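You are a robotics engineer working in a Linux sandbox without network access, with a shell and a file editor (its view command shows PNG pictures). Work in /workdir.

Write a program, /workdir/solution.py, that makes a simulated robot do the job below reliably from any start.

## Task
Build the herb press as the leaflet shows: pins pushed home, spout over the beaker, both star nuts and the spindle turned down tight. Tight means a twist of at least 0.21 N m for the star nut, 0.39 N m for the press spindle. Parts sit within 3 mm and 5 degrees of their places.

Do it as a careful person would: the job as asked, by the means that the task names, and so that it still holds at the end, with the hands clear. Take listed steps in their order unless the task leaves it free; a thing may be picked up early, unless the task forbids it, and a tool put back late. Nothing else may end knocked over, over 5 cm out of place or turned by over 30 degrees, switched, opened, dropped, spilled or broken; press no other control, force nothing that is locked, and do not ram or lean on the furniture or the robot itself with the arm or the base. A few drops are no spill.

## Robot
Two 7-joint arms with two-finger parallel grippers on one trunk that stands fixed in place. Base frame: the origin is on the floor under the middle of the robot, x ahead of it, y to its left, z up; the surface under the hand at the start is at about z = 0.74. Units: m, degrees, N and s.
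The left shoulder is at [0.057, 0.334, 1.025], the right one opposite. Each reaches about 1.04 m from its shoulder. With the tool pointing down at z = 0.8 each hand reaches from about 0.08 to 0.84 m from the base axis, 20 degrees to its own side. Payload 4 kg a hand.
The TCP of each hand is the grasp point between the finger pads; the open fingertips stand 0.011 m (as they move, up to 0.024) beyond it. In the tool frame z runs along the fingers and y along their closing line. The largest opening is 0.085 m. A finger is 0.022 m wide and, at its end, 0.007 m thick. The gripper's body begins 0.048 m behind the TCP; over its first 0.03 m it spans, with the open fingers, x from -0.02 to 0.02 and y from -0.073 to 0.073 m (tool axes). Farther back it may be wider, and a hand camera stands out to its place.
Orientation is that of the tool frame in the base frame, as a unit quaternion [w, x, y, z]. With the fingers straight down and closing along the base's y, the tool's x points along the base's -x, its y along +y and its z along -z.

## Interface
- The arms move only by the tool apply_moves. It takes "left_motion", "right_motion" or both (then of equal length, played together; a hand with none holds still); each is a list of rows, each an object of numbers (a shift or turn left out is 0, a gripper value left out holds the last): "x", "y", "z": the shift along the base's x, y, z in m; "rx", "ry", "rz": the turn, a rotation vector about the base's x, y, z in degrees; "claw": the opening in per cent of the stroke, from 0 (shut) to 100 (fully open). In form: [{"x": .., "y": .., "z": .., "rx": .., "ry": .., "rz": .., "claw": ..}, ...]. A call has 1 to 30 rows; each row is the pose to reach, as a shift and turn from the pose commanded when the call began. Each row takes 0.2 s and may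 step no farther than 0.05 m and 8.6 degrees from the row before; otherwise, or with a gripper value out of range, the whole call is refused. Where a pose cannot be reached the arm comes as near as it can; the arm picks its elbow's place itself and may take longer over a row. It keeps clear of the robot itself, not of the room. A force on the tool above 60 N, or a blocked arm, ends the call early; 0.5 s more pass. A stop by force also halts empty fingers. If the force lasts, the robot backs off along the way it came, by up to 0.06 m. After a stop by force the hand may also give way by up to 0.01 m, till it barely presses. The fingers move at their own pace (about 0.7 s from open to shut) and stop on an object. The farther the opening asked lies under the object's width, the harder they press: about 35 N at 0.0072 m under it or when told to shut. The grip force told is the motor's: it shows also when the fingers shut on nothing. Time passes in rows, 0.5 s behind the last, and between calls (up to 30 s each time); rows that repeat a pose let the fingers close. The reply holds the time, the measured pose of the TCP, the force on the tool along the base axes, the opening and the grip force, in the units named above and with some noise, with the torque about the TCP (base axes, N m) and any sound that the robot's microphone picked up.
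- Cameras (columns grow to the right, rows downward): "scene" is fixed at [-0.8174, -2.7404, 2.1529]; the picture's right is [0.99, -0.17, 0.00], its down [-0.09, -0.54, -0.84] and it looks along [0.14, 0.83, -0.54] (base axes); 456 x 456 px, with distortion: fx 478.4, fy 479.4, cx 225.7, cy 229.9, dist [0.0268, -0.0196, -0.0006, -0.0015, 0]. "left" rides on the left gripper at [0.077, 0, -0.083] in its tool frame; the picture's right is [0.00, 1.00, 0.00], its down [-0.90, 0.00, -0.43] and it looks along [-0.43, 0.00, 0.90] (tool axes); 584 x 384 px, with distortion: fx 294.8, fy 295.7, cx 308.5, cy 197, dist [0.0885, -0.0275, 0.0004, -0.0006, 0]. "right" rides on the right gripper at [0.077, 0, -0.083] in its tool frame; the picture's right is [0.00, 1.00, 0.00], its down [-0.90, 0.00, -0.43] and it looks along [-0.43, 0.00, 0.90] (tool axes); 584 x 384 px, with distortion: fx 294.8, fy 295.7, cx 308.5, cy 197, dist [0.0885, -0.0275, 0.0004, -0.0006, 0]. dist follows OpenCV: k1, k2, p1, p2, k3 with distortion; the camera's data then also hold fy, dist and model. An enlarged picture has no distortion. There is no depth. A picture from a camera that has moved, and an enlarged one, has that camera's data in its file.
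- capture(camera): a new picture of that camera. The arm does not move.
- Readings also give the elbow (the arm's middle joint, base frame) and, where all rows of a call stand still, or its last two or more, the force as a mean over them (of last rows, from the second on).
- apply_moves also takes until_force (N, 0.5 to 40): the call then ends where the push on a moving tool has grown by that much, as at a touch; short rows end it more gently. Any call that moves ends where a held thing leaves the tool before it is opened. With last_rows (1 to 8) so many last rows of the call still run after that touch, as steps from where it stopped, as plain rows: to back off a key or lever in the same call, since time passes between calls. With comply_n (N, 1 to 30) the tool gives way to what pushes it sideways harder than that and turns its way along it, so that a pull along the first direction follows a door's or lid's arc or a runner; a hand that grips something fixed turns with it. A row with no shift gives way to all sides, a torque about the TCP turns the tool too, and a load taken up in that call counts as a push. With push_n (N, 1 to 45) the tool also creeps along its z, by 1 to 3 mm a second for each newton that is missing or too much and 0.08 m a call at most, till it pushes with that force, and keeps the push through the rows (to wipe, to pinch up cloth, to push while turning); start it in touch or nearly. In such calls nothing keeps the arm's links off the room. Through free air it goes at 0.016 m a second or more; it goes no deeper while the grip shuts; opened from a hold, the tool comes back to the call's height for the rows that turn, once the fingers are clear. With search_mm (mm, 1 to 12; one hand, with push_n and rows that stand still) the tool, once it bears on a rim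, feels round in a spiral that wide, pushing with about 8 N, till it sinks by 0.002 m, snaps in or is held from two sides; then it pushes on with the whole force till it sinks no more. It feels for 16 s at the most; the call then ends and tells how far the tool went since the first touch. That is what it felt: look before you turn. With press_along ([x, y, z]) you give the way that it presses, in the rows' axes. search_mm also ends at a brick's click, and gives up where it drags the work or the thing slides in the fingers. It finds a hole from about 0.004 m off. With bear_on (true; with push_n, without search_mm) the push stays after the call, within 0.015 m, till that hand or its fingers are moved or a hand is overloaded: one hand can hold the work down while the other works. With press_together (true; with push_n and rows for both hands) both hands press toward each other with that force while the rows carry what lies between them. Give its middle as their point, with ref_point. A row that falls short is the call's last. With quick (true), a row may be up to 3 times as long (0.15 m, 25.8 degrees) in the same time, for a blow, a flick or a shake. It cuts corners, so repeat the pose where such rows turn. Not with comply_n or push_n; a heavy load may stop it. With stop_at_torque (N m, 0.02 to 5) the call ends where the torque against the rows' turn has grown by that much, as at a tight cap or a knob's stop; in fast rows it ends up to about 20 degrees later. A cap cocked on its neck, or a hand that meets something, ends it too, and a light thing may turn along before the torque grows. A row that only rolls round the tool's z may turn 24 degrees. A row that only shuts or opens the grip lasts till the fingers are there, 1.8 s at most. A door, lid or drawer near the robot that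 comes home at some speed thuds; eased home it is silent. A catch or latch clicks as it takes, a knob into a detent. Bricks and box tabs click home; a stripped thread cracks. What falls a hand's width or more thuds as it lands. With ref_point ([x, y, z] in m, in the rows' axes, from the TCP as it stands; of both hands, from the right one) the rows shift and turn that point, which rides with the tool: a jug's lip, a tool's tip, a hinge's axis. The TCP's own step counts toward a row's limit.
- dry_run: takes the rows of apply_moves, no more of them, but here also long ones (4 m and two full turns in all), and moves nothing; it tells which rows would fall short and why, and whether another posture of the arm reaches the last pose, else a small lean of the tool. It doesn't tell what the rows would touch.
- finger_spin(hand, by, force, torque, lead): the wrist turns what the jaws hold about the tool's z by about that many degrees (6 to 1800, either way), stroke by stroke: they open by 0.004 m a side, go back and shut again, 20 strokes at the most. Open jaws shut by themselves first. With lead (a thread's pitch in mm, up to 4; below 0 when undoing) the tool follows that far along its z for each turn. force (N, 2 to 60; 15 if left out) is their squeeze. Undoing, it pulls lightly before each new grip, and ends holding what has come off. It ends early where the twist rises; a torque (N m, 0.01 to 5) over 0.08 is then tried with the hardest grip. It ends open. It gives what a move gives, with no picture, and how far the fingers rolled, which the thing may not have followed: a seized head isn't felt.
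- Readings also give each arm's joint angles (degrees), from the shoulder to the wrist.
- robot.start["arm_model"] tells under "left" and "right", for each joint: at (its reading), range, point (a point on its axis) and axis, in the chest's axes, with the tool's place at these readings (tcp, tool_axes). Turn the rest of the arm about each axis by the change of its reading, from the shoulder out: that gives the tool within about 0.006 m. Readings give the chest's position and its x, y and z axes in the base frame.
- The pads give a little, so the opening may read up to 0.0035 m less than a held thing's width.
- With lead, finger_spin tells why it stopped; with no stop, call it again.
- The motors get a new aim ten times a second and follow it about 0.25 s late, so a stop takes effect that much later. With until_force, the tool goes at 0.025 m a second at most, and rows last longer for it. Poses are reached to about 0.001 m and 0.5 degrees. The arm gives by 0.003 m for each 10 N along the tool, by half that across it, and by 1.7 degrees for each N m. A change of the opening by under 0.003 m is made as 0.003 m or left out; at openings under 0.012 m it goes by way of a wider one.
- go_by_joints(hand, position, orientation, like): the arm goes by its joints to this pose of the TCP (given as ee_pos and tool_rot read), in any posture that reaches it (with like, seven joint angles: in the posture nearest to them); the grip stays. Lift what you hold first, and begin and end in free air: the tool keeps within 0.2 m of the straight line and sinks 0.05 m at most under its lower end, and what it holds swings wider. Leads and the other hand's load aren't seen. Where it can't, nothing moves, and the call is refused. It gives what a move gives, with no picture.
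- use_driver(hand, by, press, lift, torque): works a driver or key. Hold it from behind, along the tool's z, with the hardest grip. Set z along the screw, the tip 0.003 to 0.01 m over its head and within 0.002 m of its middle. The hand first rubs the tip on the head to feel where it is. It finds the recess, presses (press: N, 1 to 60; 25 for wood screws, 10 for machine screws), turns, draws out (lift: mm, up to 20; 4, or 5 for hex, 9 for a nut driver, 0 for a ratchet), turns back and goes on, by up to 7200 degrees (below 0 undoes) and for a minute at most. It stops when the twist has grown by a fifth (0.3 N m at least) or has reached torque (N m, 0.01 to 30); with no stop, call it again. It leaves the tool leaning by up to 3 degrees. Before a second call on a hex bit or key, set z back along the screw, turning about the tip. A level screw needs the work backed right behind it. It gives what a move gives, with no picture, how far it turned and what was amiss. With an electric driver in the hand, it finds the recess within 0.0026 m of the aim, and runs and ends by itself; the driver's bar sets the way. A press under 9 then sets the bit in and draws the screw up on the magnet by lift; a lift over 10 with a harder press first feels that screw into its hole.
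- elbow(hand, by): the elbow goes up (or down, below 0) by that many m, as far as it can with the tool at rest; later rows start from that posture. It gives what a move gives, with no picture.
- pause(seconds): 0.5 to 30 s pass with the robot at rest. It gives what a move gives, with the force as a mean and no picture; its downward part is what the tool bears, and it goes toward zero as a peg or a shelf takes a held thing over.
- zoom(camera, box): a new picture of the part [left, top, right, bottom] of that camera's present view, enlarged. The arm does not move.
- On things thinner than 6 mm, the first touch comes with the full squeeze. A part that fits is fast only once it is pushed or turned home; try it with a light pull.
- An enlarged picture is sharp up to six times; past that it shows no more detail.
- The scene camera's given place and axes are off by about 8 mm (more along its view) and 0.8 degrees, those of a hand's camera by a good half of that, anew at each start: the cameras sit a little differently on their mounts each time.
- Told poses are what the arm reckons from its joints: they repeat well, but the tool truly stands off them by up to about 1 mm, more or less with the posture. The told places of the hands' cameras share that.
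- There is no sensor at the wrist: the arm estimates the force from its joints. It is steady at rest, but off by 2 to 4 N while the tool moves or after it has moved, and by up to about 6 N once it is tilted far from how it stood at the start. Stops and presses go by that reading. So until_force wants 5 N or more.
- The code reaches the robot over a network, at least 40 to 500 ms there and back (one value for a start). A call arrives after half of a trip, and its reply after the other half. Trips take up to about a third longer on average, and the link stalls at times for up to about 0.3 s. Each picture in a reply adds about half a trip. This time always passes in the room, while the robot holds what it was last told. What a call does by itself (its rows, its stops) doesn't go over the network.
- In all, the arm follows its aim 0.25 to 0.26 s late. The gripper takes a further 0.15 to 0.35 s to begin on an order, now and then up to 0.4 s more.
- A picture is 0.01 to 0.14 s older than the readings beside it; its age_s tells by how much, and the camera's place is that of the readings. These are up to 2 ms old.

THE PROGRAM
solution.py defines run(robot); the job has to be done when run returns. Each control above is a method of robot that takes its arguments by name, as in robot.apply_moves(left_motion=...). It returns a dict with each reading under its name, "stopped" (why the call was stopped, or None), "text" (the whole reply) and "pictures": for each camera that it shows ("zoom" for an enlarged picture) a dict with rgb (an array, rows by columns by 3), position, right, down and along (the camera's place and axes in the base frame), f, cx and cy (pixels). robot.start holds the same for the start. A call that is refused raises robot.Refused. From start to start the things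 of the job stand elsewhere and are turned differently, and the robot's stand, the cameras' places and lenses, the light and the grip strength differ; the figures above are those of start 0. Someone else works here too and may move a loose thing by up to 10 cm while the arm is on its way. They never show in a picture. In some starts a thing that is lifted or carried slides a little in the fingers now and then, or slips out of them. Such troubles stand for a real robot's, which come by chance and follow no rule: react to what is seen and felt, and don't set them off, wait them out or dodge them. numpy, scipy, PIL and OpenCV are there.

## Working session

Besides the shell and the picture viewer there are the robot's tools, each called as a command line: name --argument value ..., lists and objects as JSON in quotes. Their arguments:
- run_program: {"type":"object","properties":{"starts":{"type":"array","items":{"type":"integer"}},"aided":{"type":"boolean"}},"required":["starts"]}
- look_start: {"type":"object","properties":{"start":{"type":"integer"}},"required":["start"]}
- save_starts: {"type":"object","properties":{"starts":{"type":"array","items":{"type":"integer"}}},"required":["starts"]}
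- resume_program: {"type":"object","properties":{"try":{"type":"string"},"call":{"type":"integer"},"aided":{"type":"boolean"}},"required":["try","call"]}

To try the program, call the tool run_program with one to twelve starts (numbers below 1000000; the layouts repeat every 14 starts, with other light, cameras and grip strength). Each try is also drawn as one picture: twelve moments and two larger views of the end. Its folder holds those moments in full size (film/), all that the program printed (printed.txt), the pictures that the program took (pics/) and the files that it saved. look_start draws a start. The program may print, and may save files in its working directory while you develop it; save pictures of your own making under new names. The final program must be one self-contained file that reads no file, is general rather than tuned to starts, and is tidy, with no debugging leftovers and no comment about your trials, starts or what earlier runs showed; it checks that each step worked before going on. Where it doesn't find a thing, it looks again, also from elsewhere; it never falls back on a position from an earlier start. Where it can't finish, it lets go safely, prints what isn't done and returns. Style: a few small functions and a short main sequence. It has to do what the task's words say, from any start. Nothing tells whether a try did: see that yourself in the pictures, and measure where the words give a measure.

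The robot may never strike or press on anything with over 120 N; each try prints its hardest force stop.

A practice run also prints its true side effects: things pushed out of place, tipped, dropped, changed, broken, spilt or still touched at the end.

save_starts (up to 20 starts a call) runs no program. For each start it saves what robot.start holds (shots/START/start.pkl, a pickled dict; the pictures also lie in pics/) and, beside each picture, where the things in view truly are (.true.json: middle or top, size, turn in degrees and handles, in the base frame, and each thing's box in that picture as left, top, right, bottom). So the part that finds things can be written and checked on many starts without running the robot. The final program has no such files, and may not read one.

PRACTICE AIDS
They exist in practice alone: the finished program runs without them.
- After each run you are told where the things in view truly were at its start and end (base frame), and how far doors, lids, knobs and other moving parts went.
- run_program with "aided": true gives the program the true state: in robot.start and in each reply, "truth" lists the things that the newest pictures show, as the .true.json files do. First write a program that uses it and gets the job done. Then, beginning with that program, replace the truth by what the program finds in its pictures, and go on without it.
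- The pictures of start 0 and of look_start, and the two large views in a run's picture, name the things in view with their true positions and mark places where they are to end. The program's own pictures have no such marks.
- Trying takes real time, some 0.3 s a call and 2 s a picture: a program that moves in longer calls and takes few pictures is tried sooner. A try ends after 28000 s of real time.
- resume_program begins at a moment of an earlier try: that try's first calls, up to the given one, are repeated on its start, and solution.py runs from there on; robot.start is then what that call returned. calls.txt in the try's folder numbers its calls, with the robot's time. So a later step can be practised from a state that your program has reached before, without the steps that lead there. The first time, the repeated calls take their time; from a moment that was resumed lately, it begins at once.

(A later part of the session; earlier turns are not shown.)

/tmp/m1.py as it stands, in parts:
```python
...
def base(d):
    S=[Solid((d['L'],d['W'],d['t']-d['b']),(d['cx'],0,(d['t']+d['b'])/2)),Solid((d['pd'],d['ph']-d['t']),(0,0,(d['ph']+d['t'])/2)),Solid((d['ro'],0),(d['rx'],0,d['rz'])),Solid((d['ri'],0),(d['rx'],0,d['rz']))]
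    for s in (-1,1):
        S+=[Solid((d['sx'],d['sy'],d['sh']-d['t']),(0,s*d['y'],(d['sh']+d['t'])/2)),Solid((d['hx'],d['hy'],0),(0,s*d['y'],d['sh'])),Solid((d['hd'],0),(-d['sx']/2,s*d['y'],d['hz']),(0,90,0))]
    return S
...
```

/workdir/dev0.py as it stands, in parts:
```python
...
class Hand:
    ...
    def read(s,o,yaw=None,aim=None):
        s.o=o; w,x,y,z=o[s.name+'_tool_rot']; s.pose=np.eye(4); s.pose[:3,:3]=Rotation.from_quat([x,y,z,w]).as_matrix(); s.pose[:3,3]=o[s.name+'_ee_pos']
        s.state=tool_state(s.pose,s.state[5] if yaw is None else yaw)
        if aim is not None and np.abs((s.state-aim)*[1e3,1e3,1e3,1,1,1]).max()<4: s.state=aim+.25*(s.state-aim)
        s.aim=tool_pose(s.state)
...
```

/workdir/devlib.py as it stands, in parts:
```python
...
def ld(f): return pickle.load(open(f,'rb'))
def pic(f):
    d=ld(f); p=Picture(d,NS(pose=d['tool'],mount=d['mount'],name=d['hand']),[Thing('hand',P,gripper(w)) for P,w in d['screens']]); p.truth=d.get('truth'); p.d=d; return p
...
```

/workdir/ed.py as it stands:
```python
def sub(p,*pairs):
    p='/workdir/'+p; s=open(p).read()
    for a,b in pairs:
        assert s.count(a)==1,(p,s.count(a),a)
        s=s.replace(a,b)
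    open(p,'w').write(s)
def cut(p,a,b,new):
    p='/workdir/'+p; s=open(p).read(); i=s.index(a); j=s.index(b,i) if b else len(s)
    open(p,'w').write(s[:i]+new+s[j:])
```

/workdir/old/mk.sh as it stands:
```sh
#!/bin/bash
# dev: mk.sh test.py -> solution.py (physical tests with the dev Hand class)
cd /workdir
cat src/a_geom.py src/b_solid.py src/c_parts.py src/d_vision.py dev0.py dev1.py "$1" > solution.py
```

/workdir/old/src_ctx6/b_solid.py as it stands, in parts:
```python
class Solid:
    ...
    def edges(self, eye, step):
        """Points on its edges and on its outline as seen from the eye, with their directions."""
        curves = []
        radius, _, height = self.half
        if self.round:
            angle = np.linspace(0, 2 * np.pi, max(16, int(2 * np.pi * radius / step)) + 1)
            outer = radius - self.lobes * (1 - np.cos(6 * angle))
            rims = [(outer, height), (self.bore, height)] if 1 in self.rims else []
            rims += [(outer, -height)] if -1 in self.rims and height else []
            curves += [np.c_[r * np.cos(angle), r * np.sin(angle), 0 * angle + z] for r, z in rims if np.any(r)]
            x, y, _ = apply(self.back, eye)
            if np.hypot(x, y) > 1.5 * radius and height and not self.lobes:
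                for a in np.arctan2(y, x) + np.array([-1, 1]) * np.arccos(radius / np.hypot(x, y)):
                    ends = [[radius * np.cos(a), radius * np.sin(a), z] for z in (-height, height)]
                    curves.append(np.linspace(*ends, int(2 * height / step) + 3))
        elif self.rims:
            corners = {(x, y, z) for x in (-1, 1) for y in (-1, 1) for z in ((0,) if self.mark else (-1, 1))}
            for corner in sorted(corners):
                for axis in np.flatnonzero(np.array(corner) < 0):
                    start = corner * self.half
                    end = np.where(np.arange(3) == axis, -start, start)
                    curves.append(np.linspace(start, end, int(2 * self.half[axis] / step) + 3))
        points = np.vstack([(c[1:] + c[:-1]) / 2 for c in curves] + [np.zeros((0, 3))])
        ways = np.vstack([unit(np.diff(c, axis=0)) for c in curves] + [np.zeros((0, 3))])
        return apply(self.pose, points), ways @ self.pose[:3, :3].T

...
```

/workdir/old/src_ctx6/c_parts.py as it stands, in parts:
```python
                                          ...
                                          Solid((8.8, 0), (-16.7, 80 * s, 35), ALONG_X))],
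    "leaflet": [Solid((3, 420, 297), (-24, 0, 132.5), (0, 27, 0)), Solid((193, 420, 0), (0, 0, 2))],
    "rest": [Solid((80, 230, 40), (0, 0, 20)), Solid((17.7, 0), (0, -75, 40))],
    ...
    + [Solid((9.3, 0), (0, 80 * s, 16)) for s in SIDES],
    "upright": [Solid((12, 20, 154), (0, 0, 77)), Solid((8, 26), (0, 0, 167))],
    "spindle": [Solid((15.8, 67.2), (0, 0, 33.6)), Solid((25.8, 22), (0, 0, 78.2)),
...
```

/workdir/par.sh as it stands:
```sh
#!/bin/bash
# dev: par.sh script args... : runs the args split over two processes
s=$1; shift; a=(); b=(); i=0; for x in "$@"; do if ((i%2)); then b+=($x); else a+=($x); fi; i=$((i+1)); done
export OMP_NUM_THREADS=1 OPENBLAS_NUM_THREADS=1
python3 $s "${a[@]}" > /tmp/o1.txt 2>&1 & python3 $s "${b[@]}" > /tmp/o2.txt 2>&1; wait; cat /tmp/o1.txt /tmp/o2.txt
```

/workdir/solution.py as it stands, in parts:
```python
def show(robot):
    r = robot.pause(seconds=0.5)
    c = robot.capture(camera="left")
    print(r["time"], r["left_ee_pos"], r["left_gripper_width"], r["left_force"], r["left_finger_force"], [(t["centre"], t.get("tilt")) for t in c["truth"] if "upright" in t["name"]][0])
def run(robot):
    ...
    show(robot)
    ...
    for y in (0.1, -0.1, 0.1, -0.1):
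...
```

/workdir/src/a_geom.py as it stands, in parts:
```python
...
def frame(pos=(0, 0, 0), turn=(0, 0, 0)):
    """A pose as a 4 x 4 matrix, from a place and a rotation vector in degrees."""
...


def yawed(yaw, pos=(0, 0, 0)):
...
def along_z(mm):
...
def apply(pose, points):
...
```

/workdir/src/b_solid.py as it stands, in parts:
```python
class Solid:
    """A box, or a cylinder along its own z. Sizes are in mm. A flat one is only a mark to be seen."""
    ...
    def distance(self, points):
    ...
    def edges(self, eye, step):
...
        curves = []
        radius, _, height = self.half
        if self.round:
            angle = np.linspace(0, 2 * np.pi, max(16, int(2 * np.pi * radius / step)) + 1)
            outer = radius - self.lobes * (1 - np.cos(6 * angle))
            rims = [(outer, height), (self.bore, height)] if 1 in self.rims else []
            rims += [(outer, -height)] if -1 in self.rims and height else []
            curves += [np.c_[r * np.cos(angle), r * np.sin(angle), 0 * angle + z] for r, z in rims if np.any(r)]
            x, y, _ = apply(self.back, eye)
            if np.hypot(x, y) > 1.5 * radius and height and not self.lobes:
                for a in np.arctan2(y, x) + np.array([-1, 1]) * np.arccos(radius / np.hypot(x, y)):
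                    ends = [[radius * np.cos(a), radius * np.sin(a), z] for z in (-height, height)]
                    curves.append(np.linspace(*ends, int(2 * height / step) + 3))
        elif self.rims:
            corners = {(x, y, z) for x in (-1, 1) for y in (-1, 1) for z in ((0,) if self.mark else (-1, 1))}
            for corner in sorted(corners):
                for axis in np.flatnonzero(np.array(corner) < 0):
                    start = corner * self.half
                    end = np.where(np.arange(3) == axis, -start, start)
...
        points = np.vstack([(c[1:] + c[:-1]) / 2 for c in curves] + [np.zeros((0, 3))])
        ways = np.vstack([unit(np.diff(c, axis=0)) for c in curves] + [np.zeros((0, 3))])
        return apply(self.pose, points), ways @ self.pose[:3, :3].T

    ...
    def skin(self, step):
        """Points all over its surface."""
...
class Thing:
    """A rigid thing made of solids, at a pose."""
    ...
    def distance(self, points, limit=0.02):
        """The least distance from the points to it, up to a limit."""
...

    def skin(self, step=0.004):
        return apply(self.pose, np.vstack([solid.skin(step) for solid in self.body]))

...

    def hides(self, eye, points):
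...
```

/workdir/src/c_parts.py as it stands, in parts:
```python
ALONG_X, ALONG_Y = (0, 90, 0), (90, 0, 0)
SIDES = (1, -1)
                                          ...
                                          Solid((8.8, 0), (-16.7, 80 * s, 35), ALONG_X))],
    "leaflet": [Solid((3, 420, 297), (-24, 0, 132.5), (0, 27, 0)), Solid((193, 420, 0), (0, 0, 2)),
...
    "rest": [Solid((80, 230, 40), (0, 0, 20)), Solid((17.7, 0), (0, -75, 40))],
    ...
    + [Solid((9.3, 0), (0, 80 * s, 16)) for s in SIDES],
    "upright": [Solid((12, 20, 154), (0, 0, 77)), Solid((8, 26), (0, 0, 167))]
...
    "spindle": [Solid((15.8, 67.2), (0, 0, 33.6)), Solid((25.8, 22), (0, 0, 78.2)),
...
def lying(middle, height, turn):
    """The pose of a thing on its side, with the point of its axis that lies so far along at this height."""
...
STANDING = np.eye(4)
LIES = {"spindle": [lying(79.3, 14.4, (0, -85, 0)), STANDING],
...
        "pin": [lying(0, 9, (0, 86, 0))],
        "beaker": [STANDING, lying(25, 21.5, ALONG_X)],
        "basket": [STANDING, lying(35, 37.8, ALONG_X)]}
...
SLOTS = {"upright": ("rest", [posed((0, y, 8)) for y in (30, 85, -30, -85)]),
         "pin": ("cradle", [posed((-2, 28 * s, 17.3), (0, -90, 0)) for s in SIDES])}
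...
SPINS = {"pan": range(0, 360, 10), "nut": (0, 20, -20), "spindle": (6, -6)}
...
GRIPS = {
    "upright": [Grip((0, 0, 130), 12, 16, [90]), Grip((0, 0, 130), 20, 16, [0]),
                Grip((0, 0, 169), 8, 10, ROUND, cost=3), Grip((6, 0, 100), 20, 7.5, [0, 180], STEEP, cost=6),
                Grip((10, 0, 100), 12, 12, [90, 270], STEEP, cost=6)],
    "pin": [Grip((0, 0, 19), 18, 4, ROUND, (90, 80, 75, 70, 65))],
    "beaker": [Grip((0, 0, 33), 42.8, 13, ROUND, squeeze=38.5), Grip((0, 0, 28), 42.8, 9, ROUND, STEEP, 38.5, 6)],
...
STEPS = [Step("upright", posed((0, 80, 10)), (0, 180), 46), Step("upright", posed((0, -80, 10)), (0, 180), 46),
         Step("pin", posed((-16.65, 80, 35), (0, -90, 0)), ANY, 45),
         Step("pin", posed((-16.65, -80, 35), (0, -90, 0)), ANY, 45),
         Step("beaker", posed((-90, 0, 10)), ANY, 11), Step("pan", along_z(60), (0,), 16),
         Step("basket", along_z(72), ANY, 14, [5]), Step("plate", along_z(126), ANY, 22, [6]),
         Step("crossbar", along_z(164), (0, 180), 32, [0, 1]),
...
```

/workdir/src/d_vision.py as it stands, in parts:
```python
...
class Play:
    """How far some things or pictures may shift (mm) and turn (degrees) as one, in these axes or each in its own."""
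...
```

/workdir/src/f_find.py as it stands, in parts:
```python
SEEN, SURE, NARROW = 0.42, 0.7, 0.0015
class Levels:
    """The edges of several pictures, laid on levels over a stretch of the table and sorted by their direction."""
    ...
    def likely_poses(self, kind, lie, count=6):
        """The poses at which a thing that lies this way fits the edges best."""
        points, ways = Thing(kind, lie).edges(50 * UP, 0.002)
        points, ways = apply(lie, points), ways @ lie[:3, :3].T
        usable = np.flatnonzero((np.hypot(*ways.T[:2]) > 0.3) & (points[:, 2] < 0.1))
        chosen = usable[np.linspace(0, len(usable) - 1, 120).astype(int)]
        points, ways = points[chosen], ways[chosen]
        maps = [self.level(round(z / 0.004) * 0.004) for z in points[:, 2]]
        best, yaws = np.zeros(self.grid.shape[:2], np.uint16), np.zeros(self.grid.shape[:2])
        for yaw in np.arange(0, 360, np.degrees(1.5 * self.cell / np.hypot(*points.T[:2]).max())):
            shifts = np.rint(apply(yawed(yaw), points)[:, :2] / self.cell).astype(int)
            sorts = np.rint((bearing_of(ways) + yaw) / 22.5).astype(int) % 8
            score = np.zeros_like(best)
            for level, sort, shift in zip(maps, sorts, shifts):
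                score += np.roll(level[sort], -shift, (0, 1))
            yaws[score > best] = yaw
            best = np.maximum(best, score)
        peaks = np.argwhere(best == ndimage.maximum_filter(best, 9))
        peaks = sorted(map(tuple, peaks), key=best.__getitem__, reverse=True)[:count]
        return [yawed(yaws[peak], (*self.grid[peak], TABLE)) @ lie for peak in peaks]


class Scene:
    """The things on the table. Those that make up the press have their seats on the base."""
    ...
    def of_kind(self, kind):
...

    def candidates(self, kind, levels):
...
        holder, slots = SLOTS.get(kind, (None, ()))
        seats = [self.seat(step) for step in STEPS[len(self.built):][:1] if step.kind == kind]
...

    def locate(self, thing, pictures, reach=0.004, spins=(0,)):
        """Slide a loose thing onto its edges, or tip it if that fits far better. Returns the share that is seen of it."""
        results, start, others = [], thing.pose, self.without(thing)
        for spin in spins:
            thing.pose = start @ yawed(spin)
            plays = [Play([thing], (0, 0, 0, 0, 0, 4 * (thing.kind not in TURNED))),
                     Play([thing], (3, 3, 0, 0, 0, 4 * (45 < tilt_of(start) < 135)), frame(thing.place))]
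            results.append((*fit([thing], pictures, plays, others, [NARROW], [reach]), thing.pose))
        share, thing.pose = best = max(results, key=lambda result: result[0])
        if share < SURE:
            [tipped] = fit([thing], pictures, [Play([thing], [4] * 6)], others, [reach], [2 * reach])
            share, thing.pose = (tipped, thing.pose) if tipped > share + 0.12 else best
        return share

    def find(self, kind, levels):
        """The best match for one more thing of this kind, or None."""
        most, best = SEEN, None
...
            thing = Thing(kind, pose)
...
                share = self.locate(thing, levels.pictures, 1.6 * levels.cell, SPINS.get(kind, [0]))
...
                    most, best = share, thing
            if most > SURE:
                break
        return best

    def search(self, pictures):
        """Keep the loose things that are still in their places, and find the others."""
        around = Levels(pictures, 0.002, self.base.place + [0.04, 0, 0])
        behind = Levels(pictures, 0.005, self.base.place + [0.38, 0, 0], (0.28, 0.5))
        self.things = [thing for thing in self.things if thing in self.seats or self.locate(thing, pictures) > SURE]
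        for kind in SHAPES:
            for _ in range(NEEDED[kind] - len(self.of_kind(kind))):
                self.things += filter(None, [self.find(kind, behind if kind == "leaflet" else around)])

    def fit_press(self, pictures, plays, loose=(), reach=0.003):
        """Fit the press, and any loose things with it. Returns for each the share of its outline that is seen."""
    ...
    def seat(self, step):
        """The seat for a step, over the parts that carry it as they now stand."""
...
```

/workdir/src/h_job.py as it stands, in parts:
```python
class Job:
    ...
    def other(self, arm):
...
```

resume_program --try "029_start55" --call 221 --aided true

```text
start 55: the program ran to its end; ended at 400 s after 20 calls; force stops 0; side effects: press upright0 is still touched; picture: runs/031_start55/film.png
truly, at the start (base frame, m): steel upright middle [0.738, 0.415, 0.838], turned -90.0 degrees; locking pin middle [0.572, -0.27, 0.757], turned -88.0 degrees; steel upright middle [0.738, 0.36, 0.838], turned -90.0 degrees; locking pin middle [0.574, -0.326, 0.757], turned -88.0 degrees; small beaker middle [0.483, -0.287, 0.765], turned 28.0 degrees; juice pan middle [0.71, -0.202, 0.756], turned -153.0 degrees; perforated basket middle [0.72, -0.361, 0.775], turned 69.0 degrees; pressure plate middle [0.483, 0.02, 0.756], turned 138.0 degrees; press crossbar middle [0.83, 0.307, 0.748], turned -92.0 degrees; star nut middle [0.472, 0.295, 0.75], turned -59.0 degrees; star nut middle [0.629, 0.348, 0.75], turned -123.0 degrees; press spindle middle [0.546, 0.465, 0.751], turned 88.0 degrees; pin cradle middle [0.568, -0.3, 0.749], turned -87.0 degrees; drilled rest middle [0.738, 0.33, 0.76], turned -90.0 degrees; herb press base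 middle [0.666, 0.05, 0.774], turned -90.0 degrees
truly, at the end (base frame, m): steel upright middle [0.738, 0.415, 0.897], turned -90.0 degrees; steel upright middle [0.698, 0.13, 0.841], turned -89.0 degrees; small beaker middle [0.483, -0.287, 0.765], turned 28.0 degrees; juice pan middle [0.71, -0.202, 0.756], turned -153.0 degrees; perforated basket middle [0.72, -0.361, 0.775], turned 69.0 degrees; pressure plate middle [0.483, 0.02, 0.756], turned 138.0 degrees; press crossbar middle [0.803, 0.306, 0.748], turned -86.0 degrees; star nut middle [0.472, 0.295, 0.75], turned -59.0 degrees; star nut middle [0.629, 0.348, 0.75], turned -123.0 degrees; press spindle middle [0.546, 0.465, 0.751], turned 88.0 degrees; drilled rest middle [0.738, 0.33, 0.76], turned -90.0 degrees; pin cradle middle [0.568, -0.3, 0.749], turned -87.0 degrees; herb press base middle [0.666, 0.05, 0.774], turned -90.0 degrees
[0.7349, 0.4155, 0.9323] [-1.5, -0.4, -3.9]
374.8 [0.7352, 0.4157, 0.9323] 0.02 [-1.2, 0.0, -3.2] 25.1 ([0.738, 0.416, 0.861], 0)
377.2 [0.7351, 0.4159, 0.9681] 0.02 [-1.1, -0.4, -2.0] 24.8 ([0.738, 0.416, 0.896], 0)
379.8 [0.7351, 0.516, 0.9681] 0.02 [-1.5, -0.8, -3.7] 25.0 ([0.738, 0.516, 0.896], 0)
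382.4 [0.7356, 0.4159, 0.968] 0.02 [-1.5, -1.0, -3.1] 25.3 ([0.738, 0.416, 0.896], 0)
385.9 [0.7358, 0.5152, 0.9686] 0.02 [-0.1, -1.0, -2.0] 25.4 ([0.738, 0.515, 0.897], 0)
388.5 [0.7354, 0.4154, 0.9689] 0.02 [-0.4, -1.0, -3.0] 24.7 ([0.738, 0.415, 0.897], 0)
400.3 [0.7354, 0.4154, 0.969] 0.02 [-0.4, -1.0, -3.0] 24.9 ([0.738, 0.415, 0.897], 0)
```

```bash
cd /workdir
python3 - <<'E'
from ed import *
sub('src/b_solid.py',
('''                    curves.append(np.linspace(start, end, int(2 * self.half[axis] / step) + 3))''',
'''                    length = 2 * min(self.half[axis], 2 * np.median(self.half))
                    curves.append(np.linspace(start, end, int(length / step) + 3))'''),
('''        """Points on its edges and on its outline as seen from the eye, with their directions."""''',
'''        """Points on its edges and its outline as seen from the eye, with their directions; fewer along a slender box."""'''),
('''    def skin(self, step=0.004):
        return apply(self.pose, np.vstack([solid.skin(step) for solid in self.body]))
''','''    def skin(self, step=0.004):
        return apply(self.pose, np.vstack([solid.skin(step) for solid in self.body]))

    def overlaps(self, others):
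        points = np.vstack([self.skin(), apply(self.pose, self.body[0].pose[:3, 3])])
        return min([points[:, 2].min() - TABLE] + [other.distance(points) for other in others]) < -0.0035
'''))
sub('src/c_parts.py',
('''Solid((193, 420, 0), (0, 0, 2))],''','''Solid((193, 420, 0), (0, 0, 2)),
                Solid((140, 410, 60), (15, 0, 30), rims=())],'''),
('''    "upright": [Solid((12, 20, 154), (0, 0, 77)), Solid((8, 26), (0, 0, 167))],''',
'''    "upright": [Solid((12, 20, 154), (0, 0, 77)), Solid((8, 26), (0, 0, 167))]
    + [Solid((8.6, 0), (6 * s, 0, 25), ALONG_X) for s in SIDES],'''),
('''"upright": [lying(90, 6, ALONG_X), lying(90, 10, ALONG_Y), STANDING],''','''"upright": [lying(90, 6, ALONG_X), yawed(90) @ lying(90, 10, ALONG_Y), STANDING],
        "crossbar": [yawed(90)],'''),
('''SLOTS = {''','''# What has fallen may rest on something else: at these heights (mm) and slopes (degrees).
PERCHES = [(0, 0), (10, 0), (40, 0), (0, 10), (0, -10), (0, 22), (0, -22)]
SLOTS = {'''))
cut('src/f_find.py','    def candidates(self','    def locate(self','''    def candidates(self, kind, levels):
        """Poses at which such a thing may be, each with the things that it may not overlap there."""
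        holder, slots = SLOTS.get(kind, (None, ()))
        seats = [self.seat(step) for step in STEPS[len(self.built):][:1] if step.kind == kind]
        for pose in [thing.pose @ slot for thing in self.of_kind(holder) for slot in slots] + seats:
            yield pose, self.of_kind(kind)
        for (height, slope), lie in product(PERCHES if kind in GRIPS else PERCHES[:1], LIES.get(kind, [STANDING])):
            sloped = frame(turn=(0, slope, 0)) @ lie
            before, after = (Thing(kind, pose).skin()[:, 2].min() for pose in (lie, sloped))
            for pose in levels.likely_poses(kind, along_z(height + 1000 * (before - after)) @ sloped):
                yield pose, self.things

''')
cut('src/f_find.py','    def find(self','    def search(self','''    def find(self, kind, levels):
        """The best match for one more thing of this kind, or None."""
        most, best = SEEN, None
        for pose, others in self.candidates(kind, levels):
            thing = Thing(kind, pose)
            if not thing.overlaps(others):
                share = self.locate(thing, levels.pictures, 1.6 * levels.cell, SPINS.get(kind, [0]))
                if share > most and not thing.overlaps(others):
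                    most, best = share, thing
            if most > SURE:
                break
        return best

''')
E
cat > phantom.py <<'E'
"""dev: shares of true things and of the best phantoms"""
exec(open('/workdir/devlib.py').read())
np.set_printoptions(precision=2)
def setup(run):
    P=[pic(f'/workdir/runs/{run}/p{k:03d}.pkl') for k in range(16)]; sv=P[:8]; cal=[P[8:12],P[12:16]]
    T=[Thing(k,p) for k,p in ld('/workdir/scenes/%d.pkl'%(int(run.split('start')[1])%14))]; S=Scene(); S.base.pose=T[0].pose; S.fit_press(sv,[],reach=.01)
    for k in (0,1):
        v=cal[k]+sv[4*k:4*k+4]
        for reach in (.012,.004,.002): S.fit_press(v,[Play(v,(5,5,5,.7,.7,.7))],reach=reach)
    S.things+=T[1:]; return S,sv
if __name__=='__main__':
  for run in sys.argv[1:]:
    S,sv=setup(run); print(run,'true',' '.join('%s %.2f'%(t.kind[:4],S.locate(t,sv)) for t in S.things[1:]),flush=True)
    lv=Levels(sv,.002,S.base.place+[.04,0,0]); out=[]
    for kind in GRIPS:
        t0=time.time(); best=(0,)
        for n,(pose,others) in enumerate(S.candidates(kind,lv)):
            t=Thing(kind,pose)
            if not t.overlaps(others):
                s=S.locate(t,sv,.0032,SPINS.get(kind,[0])[:3])
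                if s>best[0] and not t.overlaps(others): best=(s,n,*(t.centre*1000).round().astype(int).tolist())
        out.append('%s %.2f%s %.0fs'%(kind[:4],best[0],best[1:],time.time()-t0))
    print('   phantoms',' '.join(out),flush=True)
E
time ./par.sh phantom.py 029_start45 029_start55
```

```text
029_start45 true leaf 0.77 rest 0.88 crad 0.93 pan 0.75 bask 0.83 cros 0.91 upri 0.82 upri 0.84 spin 0.69 plat 0.86 pin 0.84 pin 0.84 beak 0.78 nut 0.89 nut 0.88
Traceback (most recent call last):
  File "/workdir/phantom.py", line 17, in <module>
    for n,(pose,others) in enumerate(S.candidates(kind,lv)):
                           ~~~~~~~~~^^^^^^^^^^^^^^^^^^^^^^^
  File "/workdir/src/f_find.py", line 77, in candidates
    for pose in levels.likely_poses(kind, along_z(height + 1000 * (before - after)) @ sloped):
                ~~~~~~~~~~~~~~~~~~~^^^^^^^^^^^^^^^^^^^^^^^^^^^^^^^^^^^^^^^^^^^^^^^^^^^^^^^^^^
  File "/workdir/src/f_find.py", line 38, in likely_poses
    chosen = usable[np.linspace(0, len(usable) - 1, 120).astype(int)]
             ~~~~~~^^^^^^^^^^^^^^^^^^^^^^^^^^^^^^^^^^^^^^^^^^^^^^^^^^
IndexError: index 0 is out of bounds for axis 0 with size 0
029_start55 true leaf 0.77 rest 0.90 crad 0.95 pan 0.78 bask 0.84 cros 0.89 upri 0.78 upri 0.86 spin 0.68 plat 0.91 pin 0.87 pin 0.87 beak 0.79 nut 0.87 nut 0.89
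Traceback (most recent call last):
  File "/workdir/phantom.py", line 17, in <module>
    for n,(pose,others) in enumerate(S.candidates(kind,lv)):
                           ~~~~~~~~~^^^^^^^^^^^^^^^^^^^^^^^
  File "/workdir/src/f_find.py", line 77, in candidates
    for pose in levels.likely_poses(kind, along_z(height + 1000 * (before - after)) @ sloped):
                ~~~~~~~~~~~~~~~~~~~^^^^^^^^^^^^^^^^^^^^^^^^^^^^^^^^^^^^^^^^^^^^^^^^^^^^^^^^^^
  File "/workdir/src/f_find.py", line 38, in likely_poses
    chosen = usable[np.linspace(0, len(usable) - 1, 120).astype(int)]
             ~~~~~~^^^^^^^^^^^^^^^^^^^^^^^^^^^^^^^^^^^^^^^^^^^^^^^^^^
IndexError: index 0 is out of bounds for axis 0 with size 0
real	2m35.084s
user	5m2.959s
sys	0m1.173s
```

```bash
cd /workdir && python3 - <<'E'
from ed import *
sub('src/f_find.py',('(points[:, 2] < 0.1))','(points[:, 2] < (0.23 if kind in GRIPS else 0.1)))'))
sub('phantom.py',("        out.append('%s %.2f%s %.0fs'%(kind[:4],best[0],best[1:],time.time()-t0))\n    print('   phantoms',' '.join(out),flush=True)","        print('   %s %.2f%s %.0fs'%(kind[:4],best[0],best[1:],time.time()-t0),flush=True)"))
E
time timeout 570 ./par.sh phantom.py 029_start45 029_start55; cat /tmp/o1.txt /tmp/o2.txt
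```

```text
029_start45 true leaf 0.77 rest 0.88 crad 0.93 pan 0.75 bask 0.83 cros 0.91 upri 0.82 upri 0.84 spin 0.69 plat 0.86 pin 0.84 pin 0.84 beak 0.78 nut 0.89 nut 0.88
   upri 0.69(49, 441, 119, 788) 58s
   pin 0.71(37, 883, -220, 759) 11s
   beak 0.78(36, 521, -137, 767) 18s
   pan 0.75(6, 767, -258, 758) 13s
   bask 0.50(82, 827, -131, 788) 12s
   plat 0.86(0, 596, -240, 756) 6s
   cros 0.33(14, 737, 280, 788) 11s
   nut 0.34(16, 449, 127, 790) 3s
   spin 0.60(80, 875, -128, 784) 29s
029_start55 true leaf 0.77 rest 0.90 crad 0.95 pan 0.78 bask 0.84 cros 0.89 upri 0.78 upri 0.86 spin 0.68 plat 0.91 pin 0.87 pin 0.87 beak 0.79 nut 0.87 nut 0.89
   upri 0.74(69, 863, -154, 759) 56s
   pin 0.71(22, 862, -207, 752) 11s
   beak 0.80(48, 483, -287, 767) 18s
   pan 0.79(6, 711, -203, 757) 14s
   bask 0.61(54, 470, 19, 783) 15s
   plat 0.91(0, 482, 20, 756) 5s
   cros 0.45(14, 819, 281, 788) 11s
   nut 0.45(12, 819, 314, 790) 3s
   spin 0.52(83, 859, 12, 784) 19s
029_start45 true leaf 0.77 rest 0.88 crad 0.93 pan 0.75 bask 0.83 cros 0.91 upri 0.82 upri 0.84 spin 0.69 plat 0.86 pin 0.84 pin 0.84 beak 0.78 nut 0.89 nut 0.88
   upri 0.69(49, 441, 119, 788) 58s
   pin 0.71(37, 883, -220, 759) 11s
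   beak 0.78(36, 521, -137, 767) 18s
   pan 0.75(6, 767, -258, 758) 13s
   bask 0.50(82, 827, -131, 788) 12s
   plat 0.86(0, 596, -240, 756) 6s
   cros 0.33(14, 737, 280, 788) 11s
   nut 0.34(16, 449, 127, 790) 3s
   spin 0.60(80, 875, -128, 784) 29s
029_start55 true leaf 0.77 rest 0.90 crad 0.95 pan 0.78 bask 0.84 cros 0.89 upri 0.78 upri 0.86 spin 0.68 plat 0.91 pin 0.87 pin 0.87 beak 0.79 nut 0.87 nut 0.89
   upri 0.74(69, 863, -154, 759) 56s
   pin 0.71(22, 862, -207, 752) 11s
   beak 0.80(48, 483, -287, 767) 18s
   pan 0.79(6, 711, -203, 757) 14s
   bask 0.61(54, 470, 19, 783) 15s
   plat 0.91(0, 482, 20, 756) 5s
   cros 0.45(14, 819, 281, 788) 11s
   nut 0.45(12, 819, 314, 790) 3s
   spin 0.52(83, 859, 12, 784) 19s
real	2m50.271s
user	5m26.944s
sys	0m1.279s
```

```bash
cd /workdir && ls && wc -l src/* && cat mk.sh
```

```text
__pycache__
dev0.py
dev1.py
dev_log.py
devlib.py
dry.py
ed.py
find.py
hdr.py
lg.sh
mk.sh
mont.py
mounts.pkl
old
par.sh
phantom.py
pics
runs
scenes
sf.py
shots
solution.py
src
start0
t
top.py
v
   77 src/a_geom.py
  136 src/b_solid.py
  119 src/c_parts.py
  140 src/d_vision.py
  151 src/e_arm.py
  140 src/f_find.py
  140 src/g_plan.py
  226 src/h_job.py
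  115 src/i_turn.py
 1244 total
#!/bin/bash
# dev: mk.sh [extra files] -> solution.py = src + extras
cd /workdir
cat src/*.py "$@" > solution.py
python3 -m py_compile solution.py && wc -l solution.py
```

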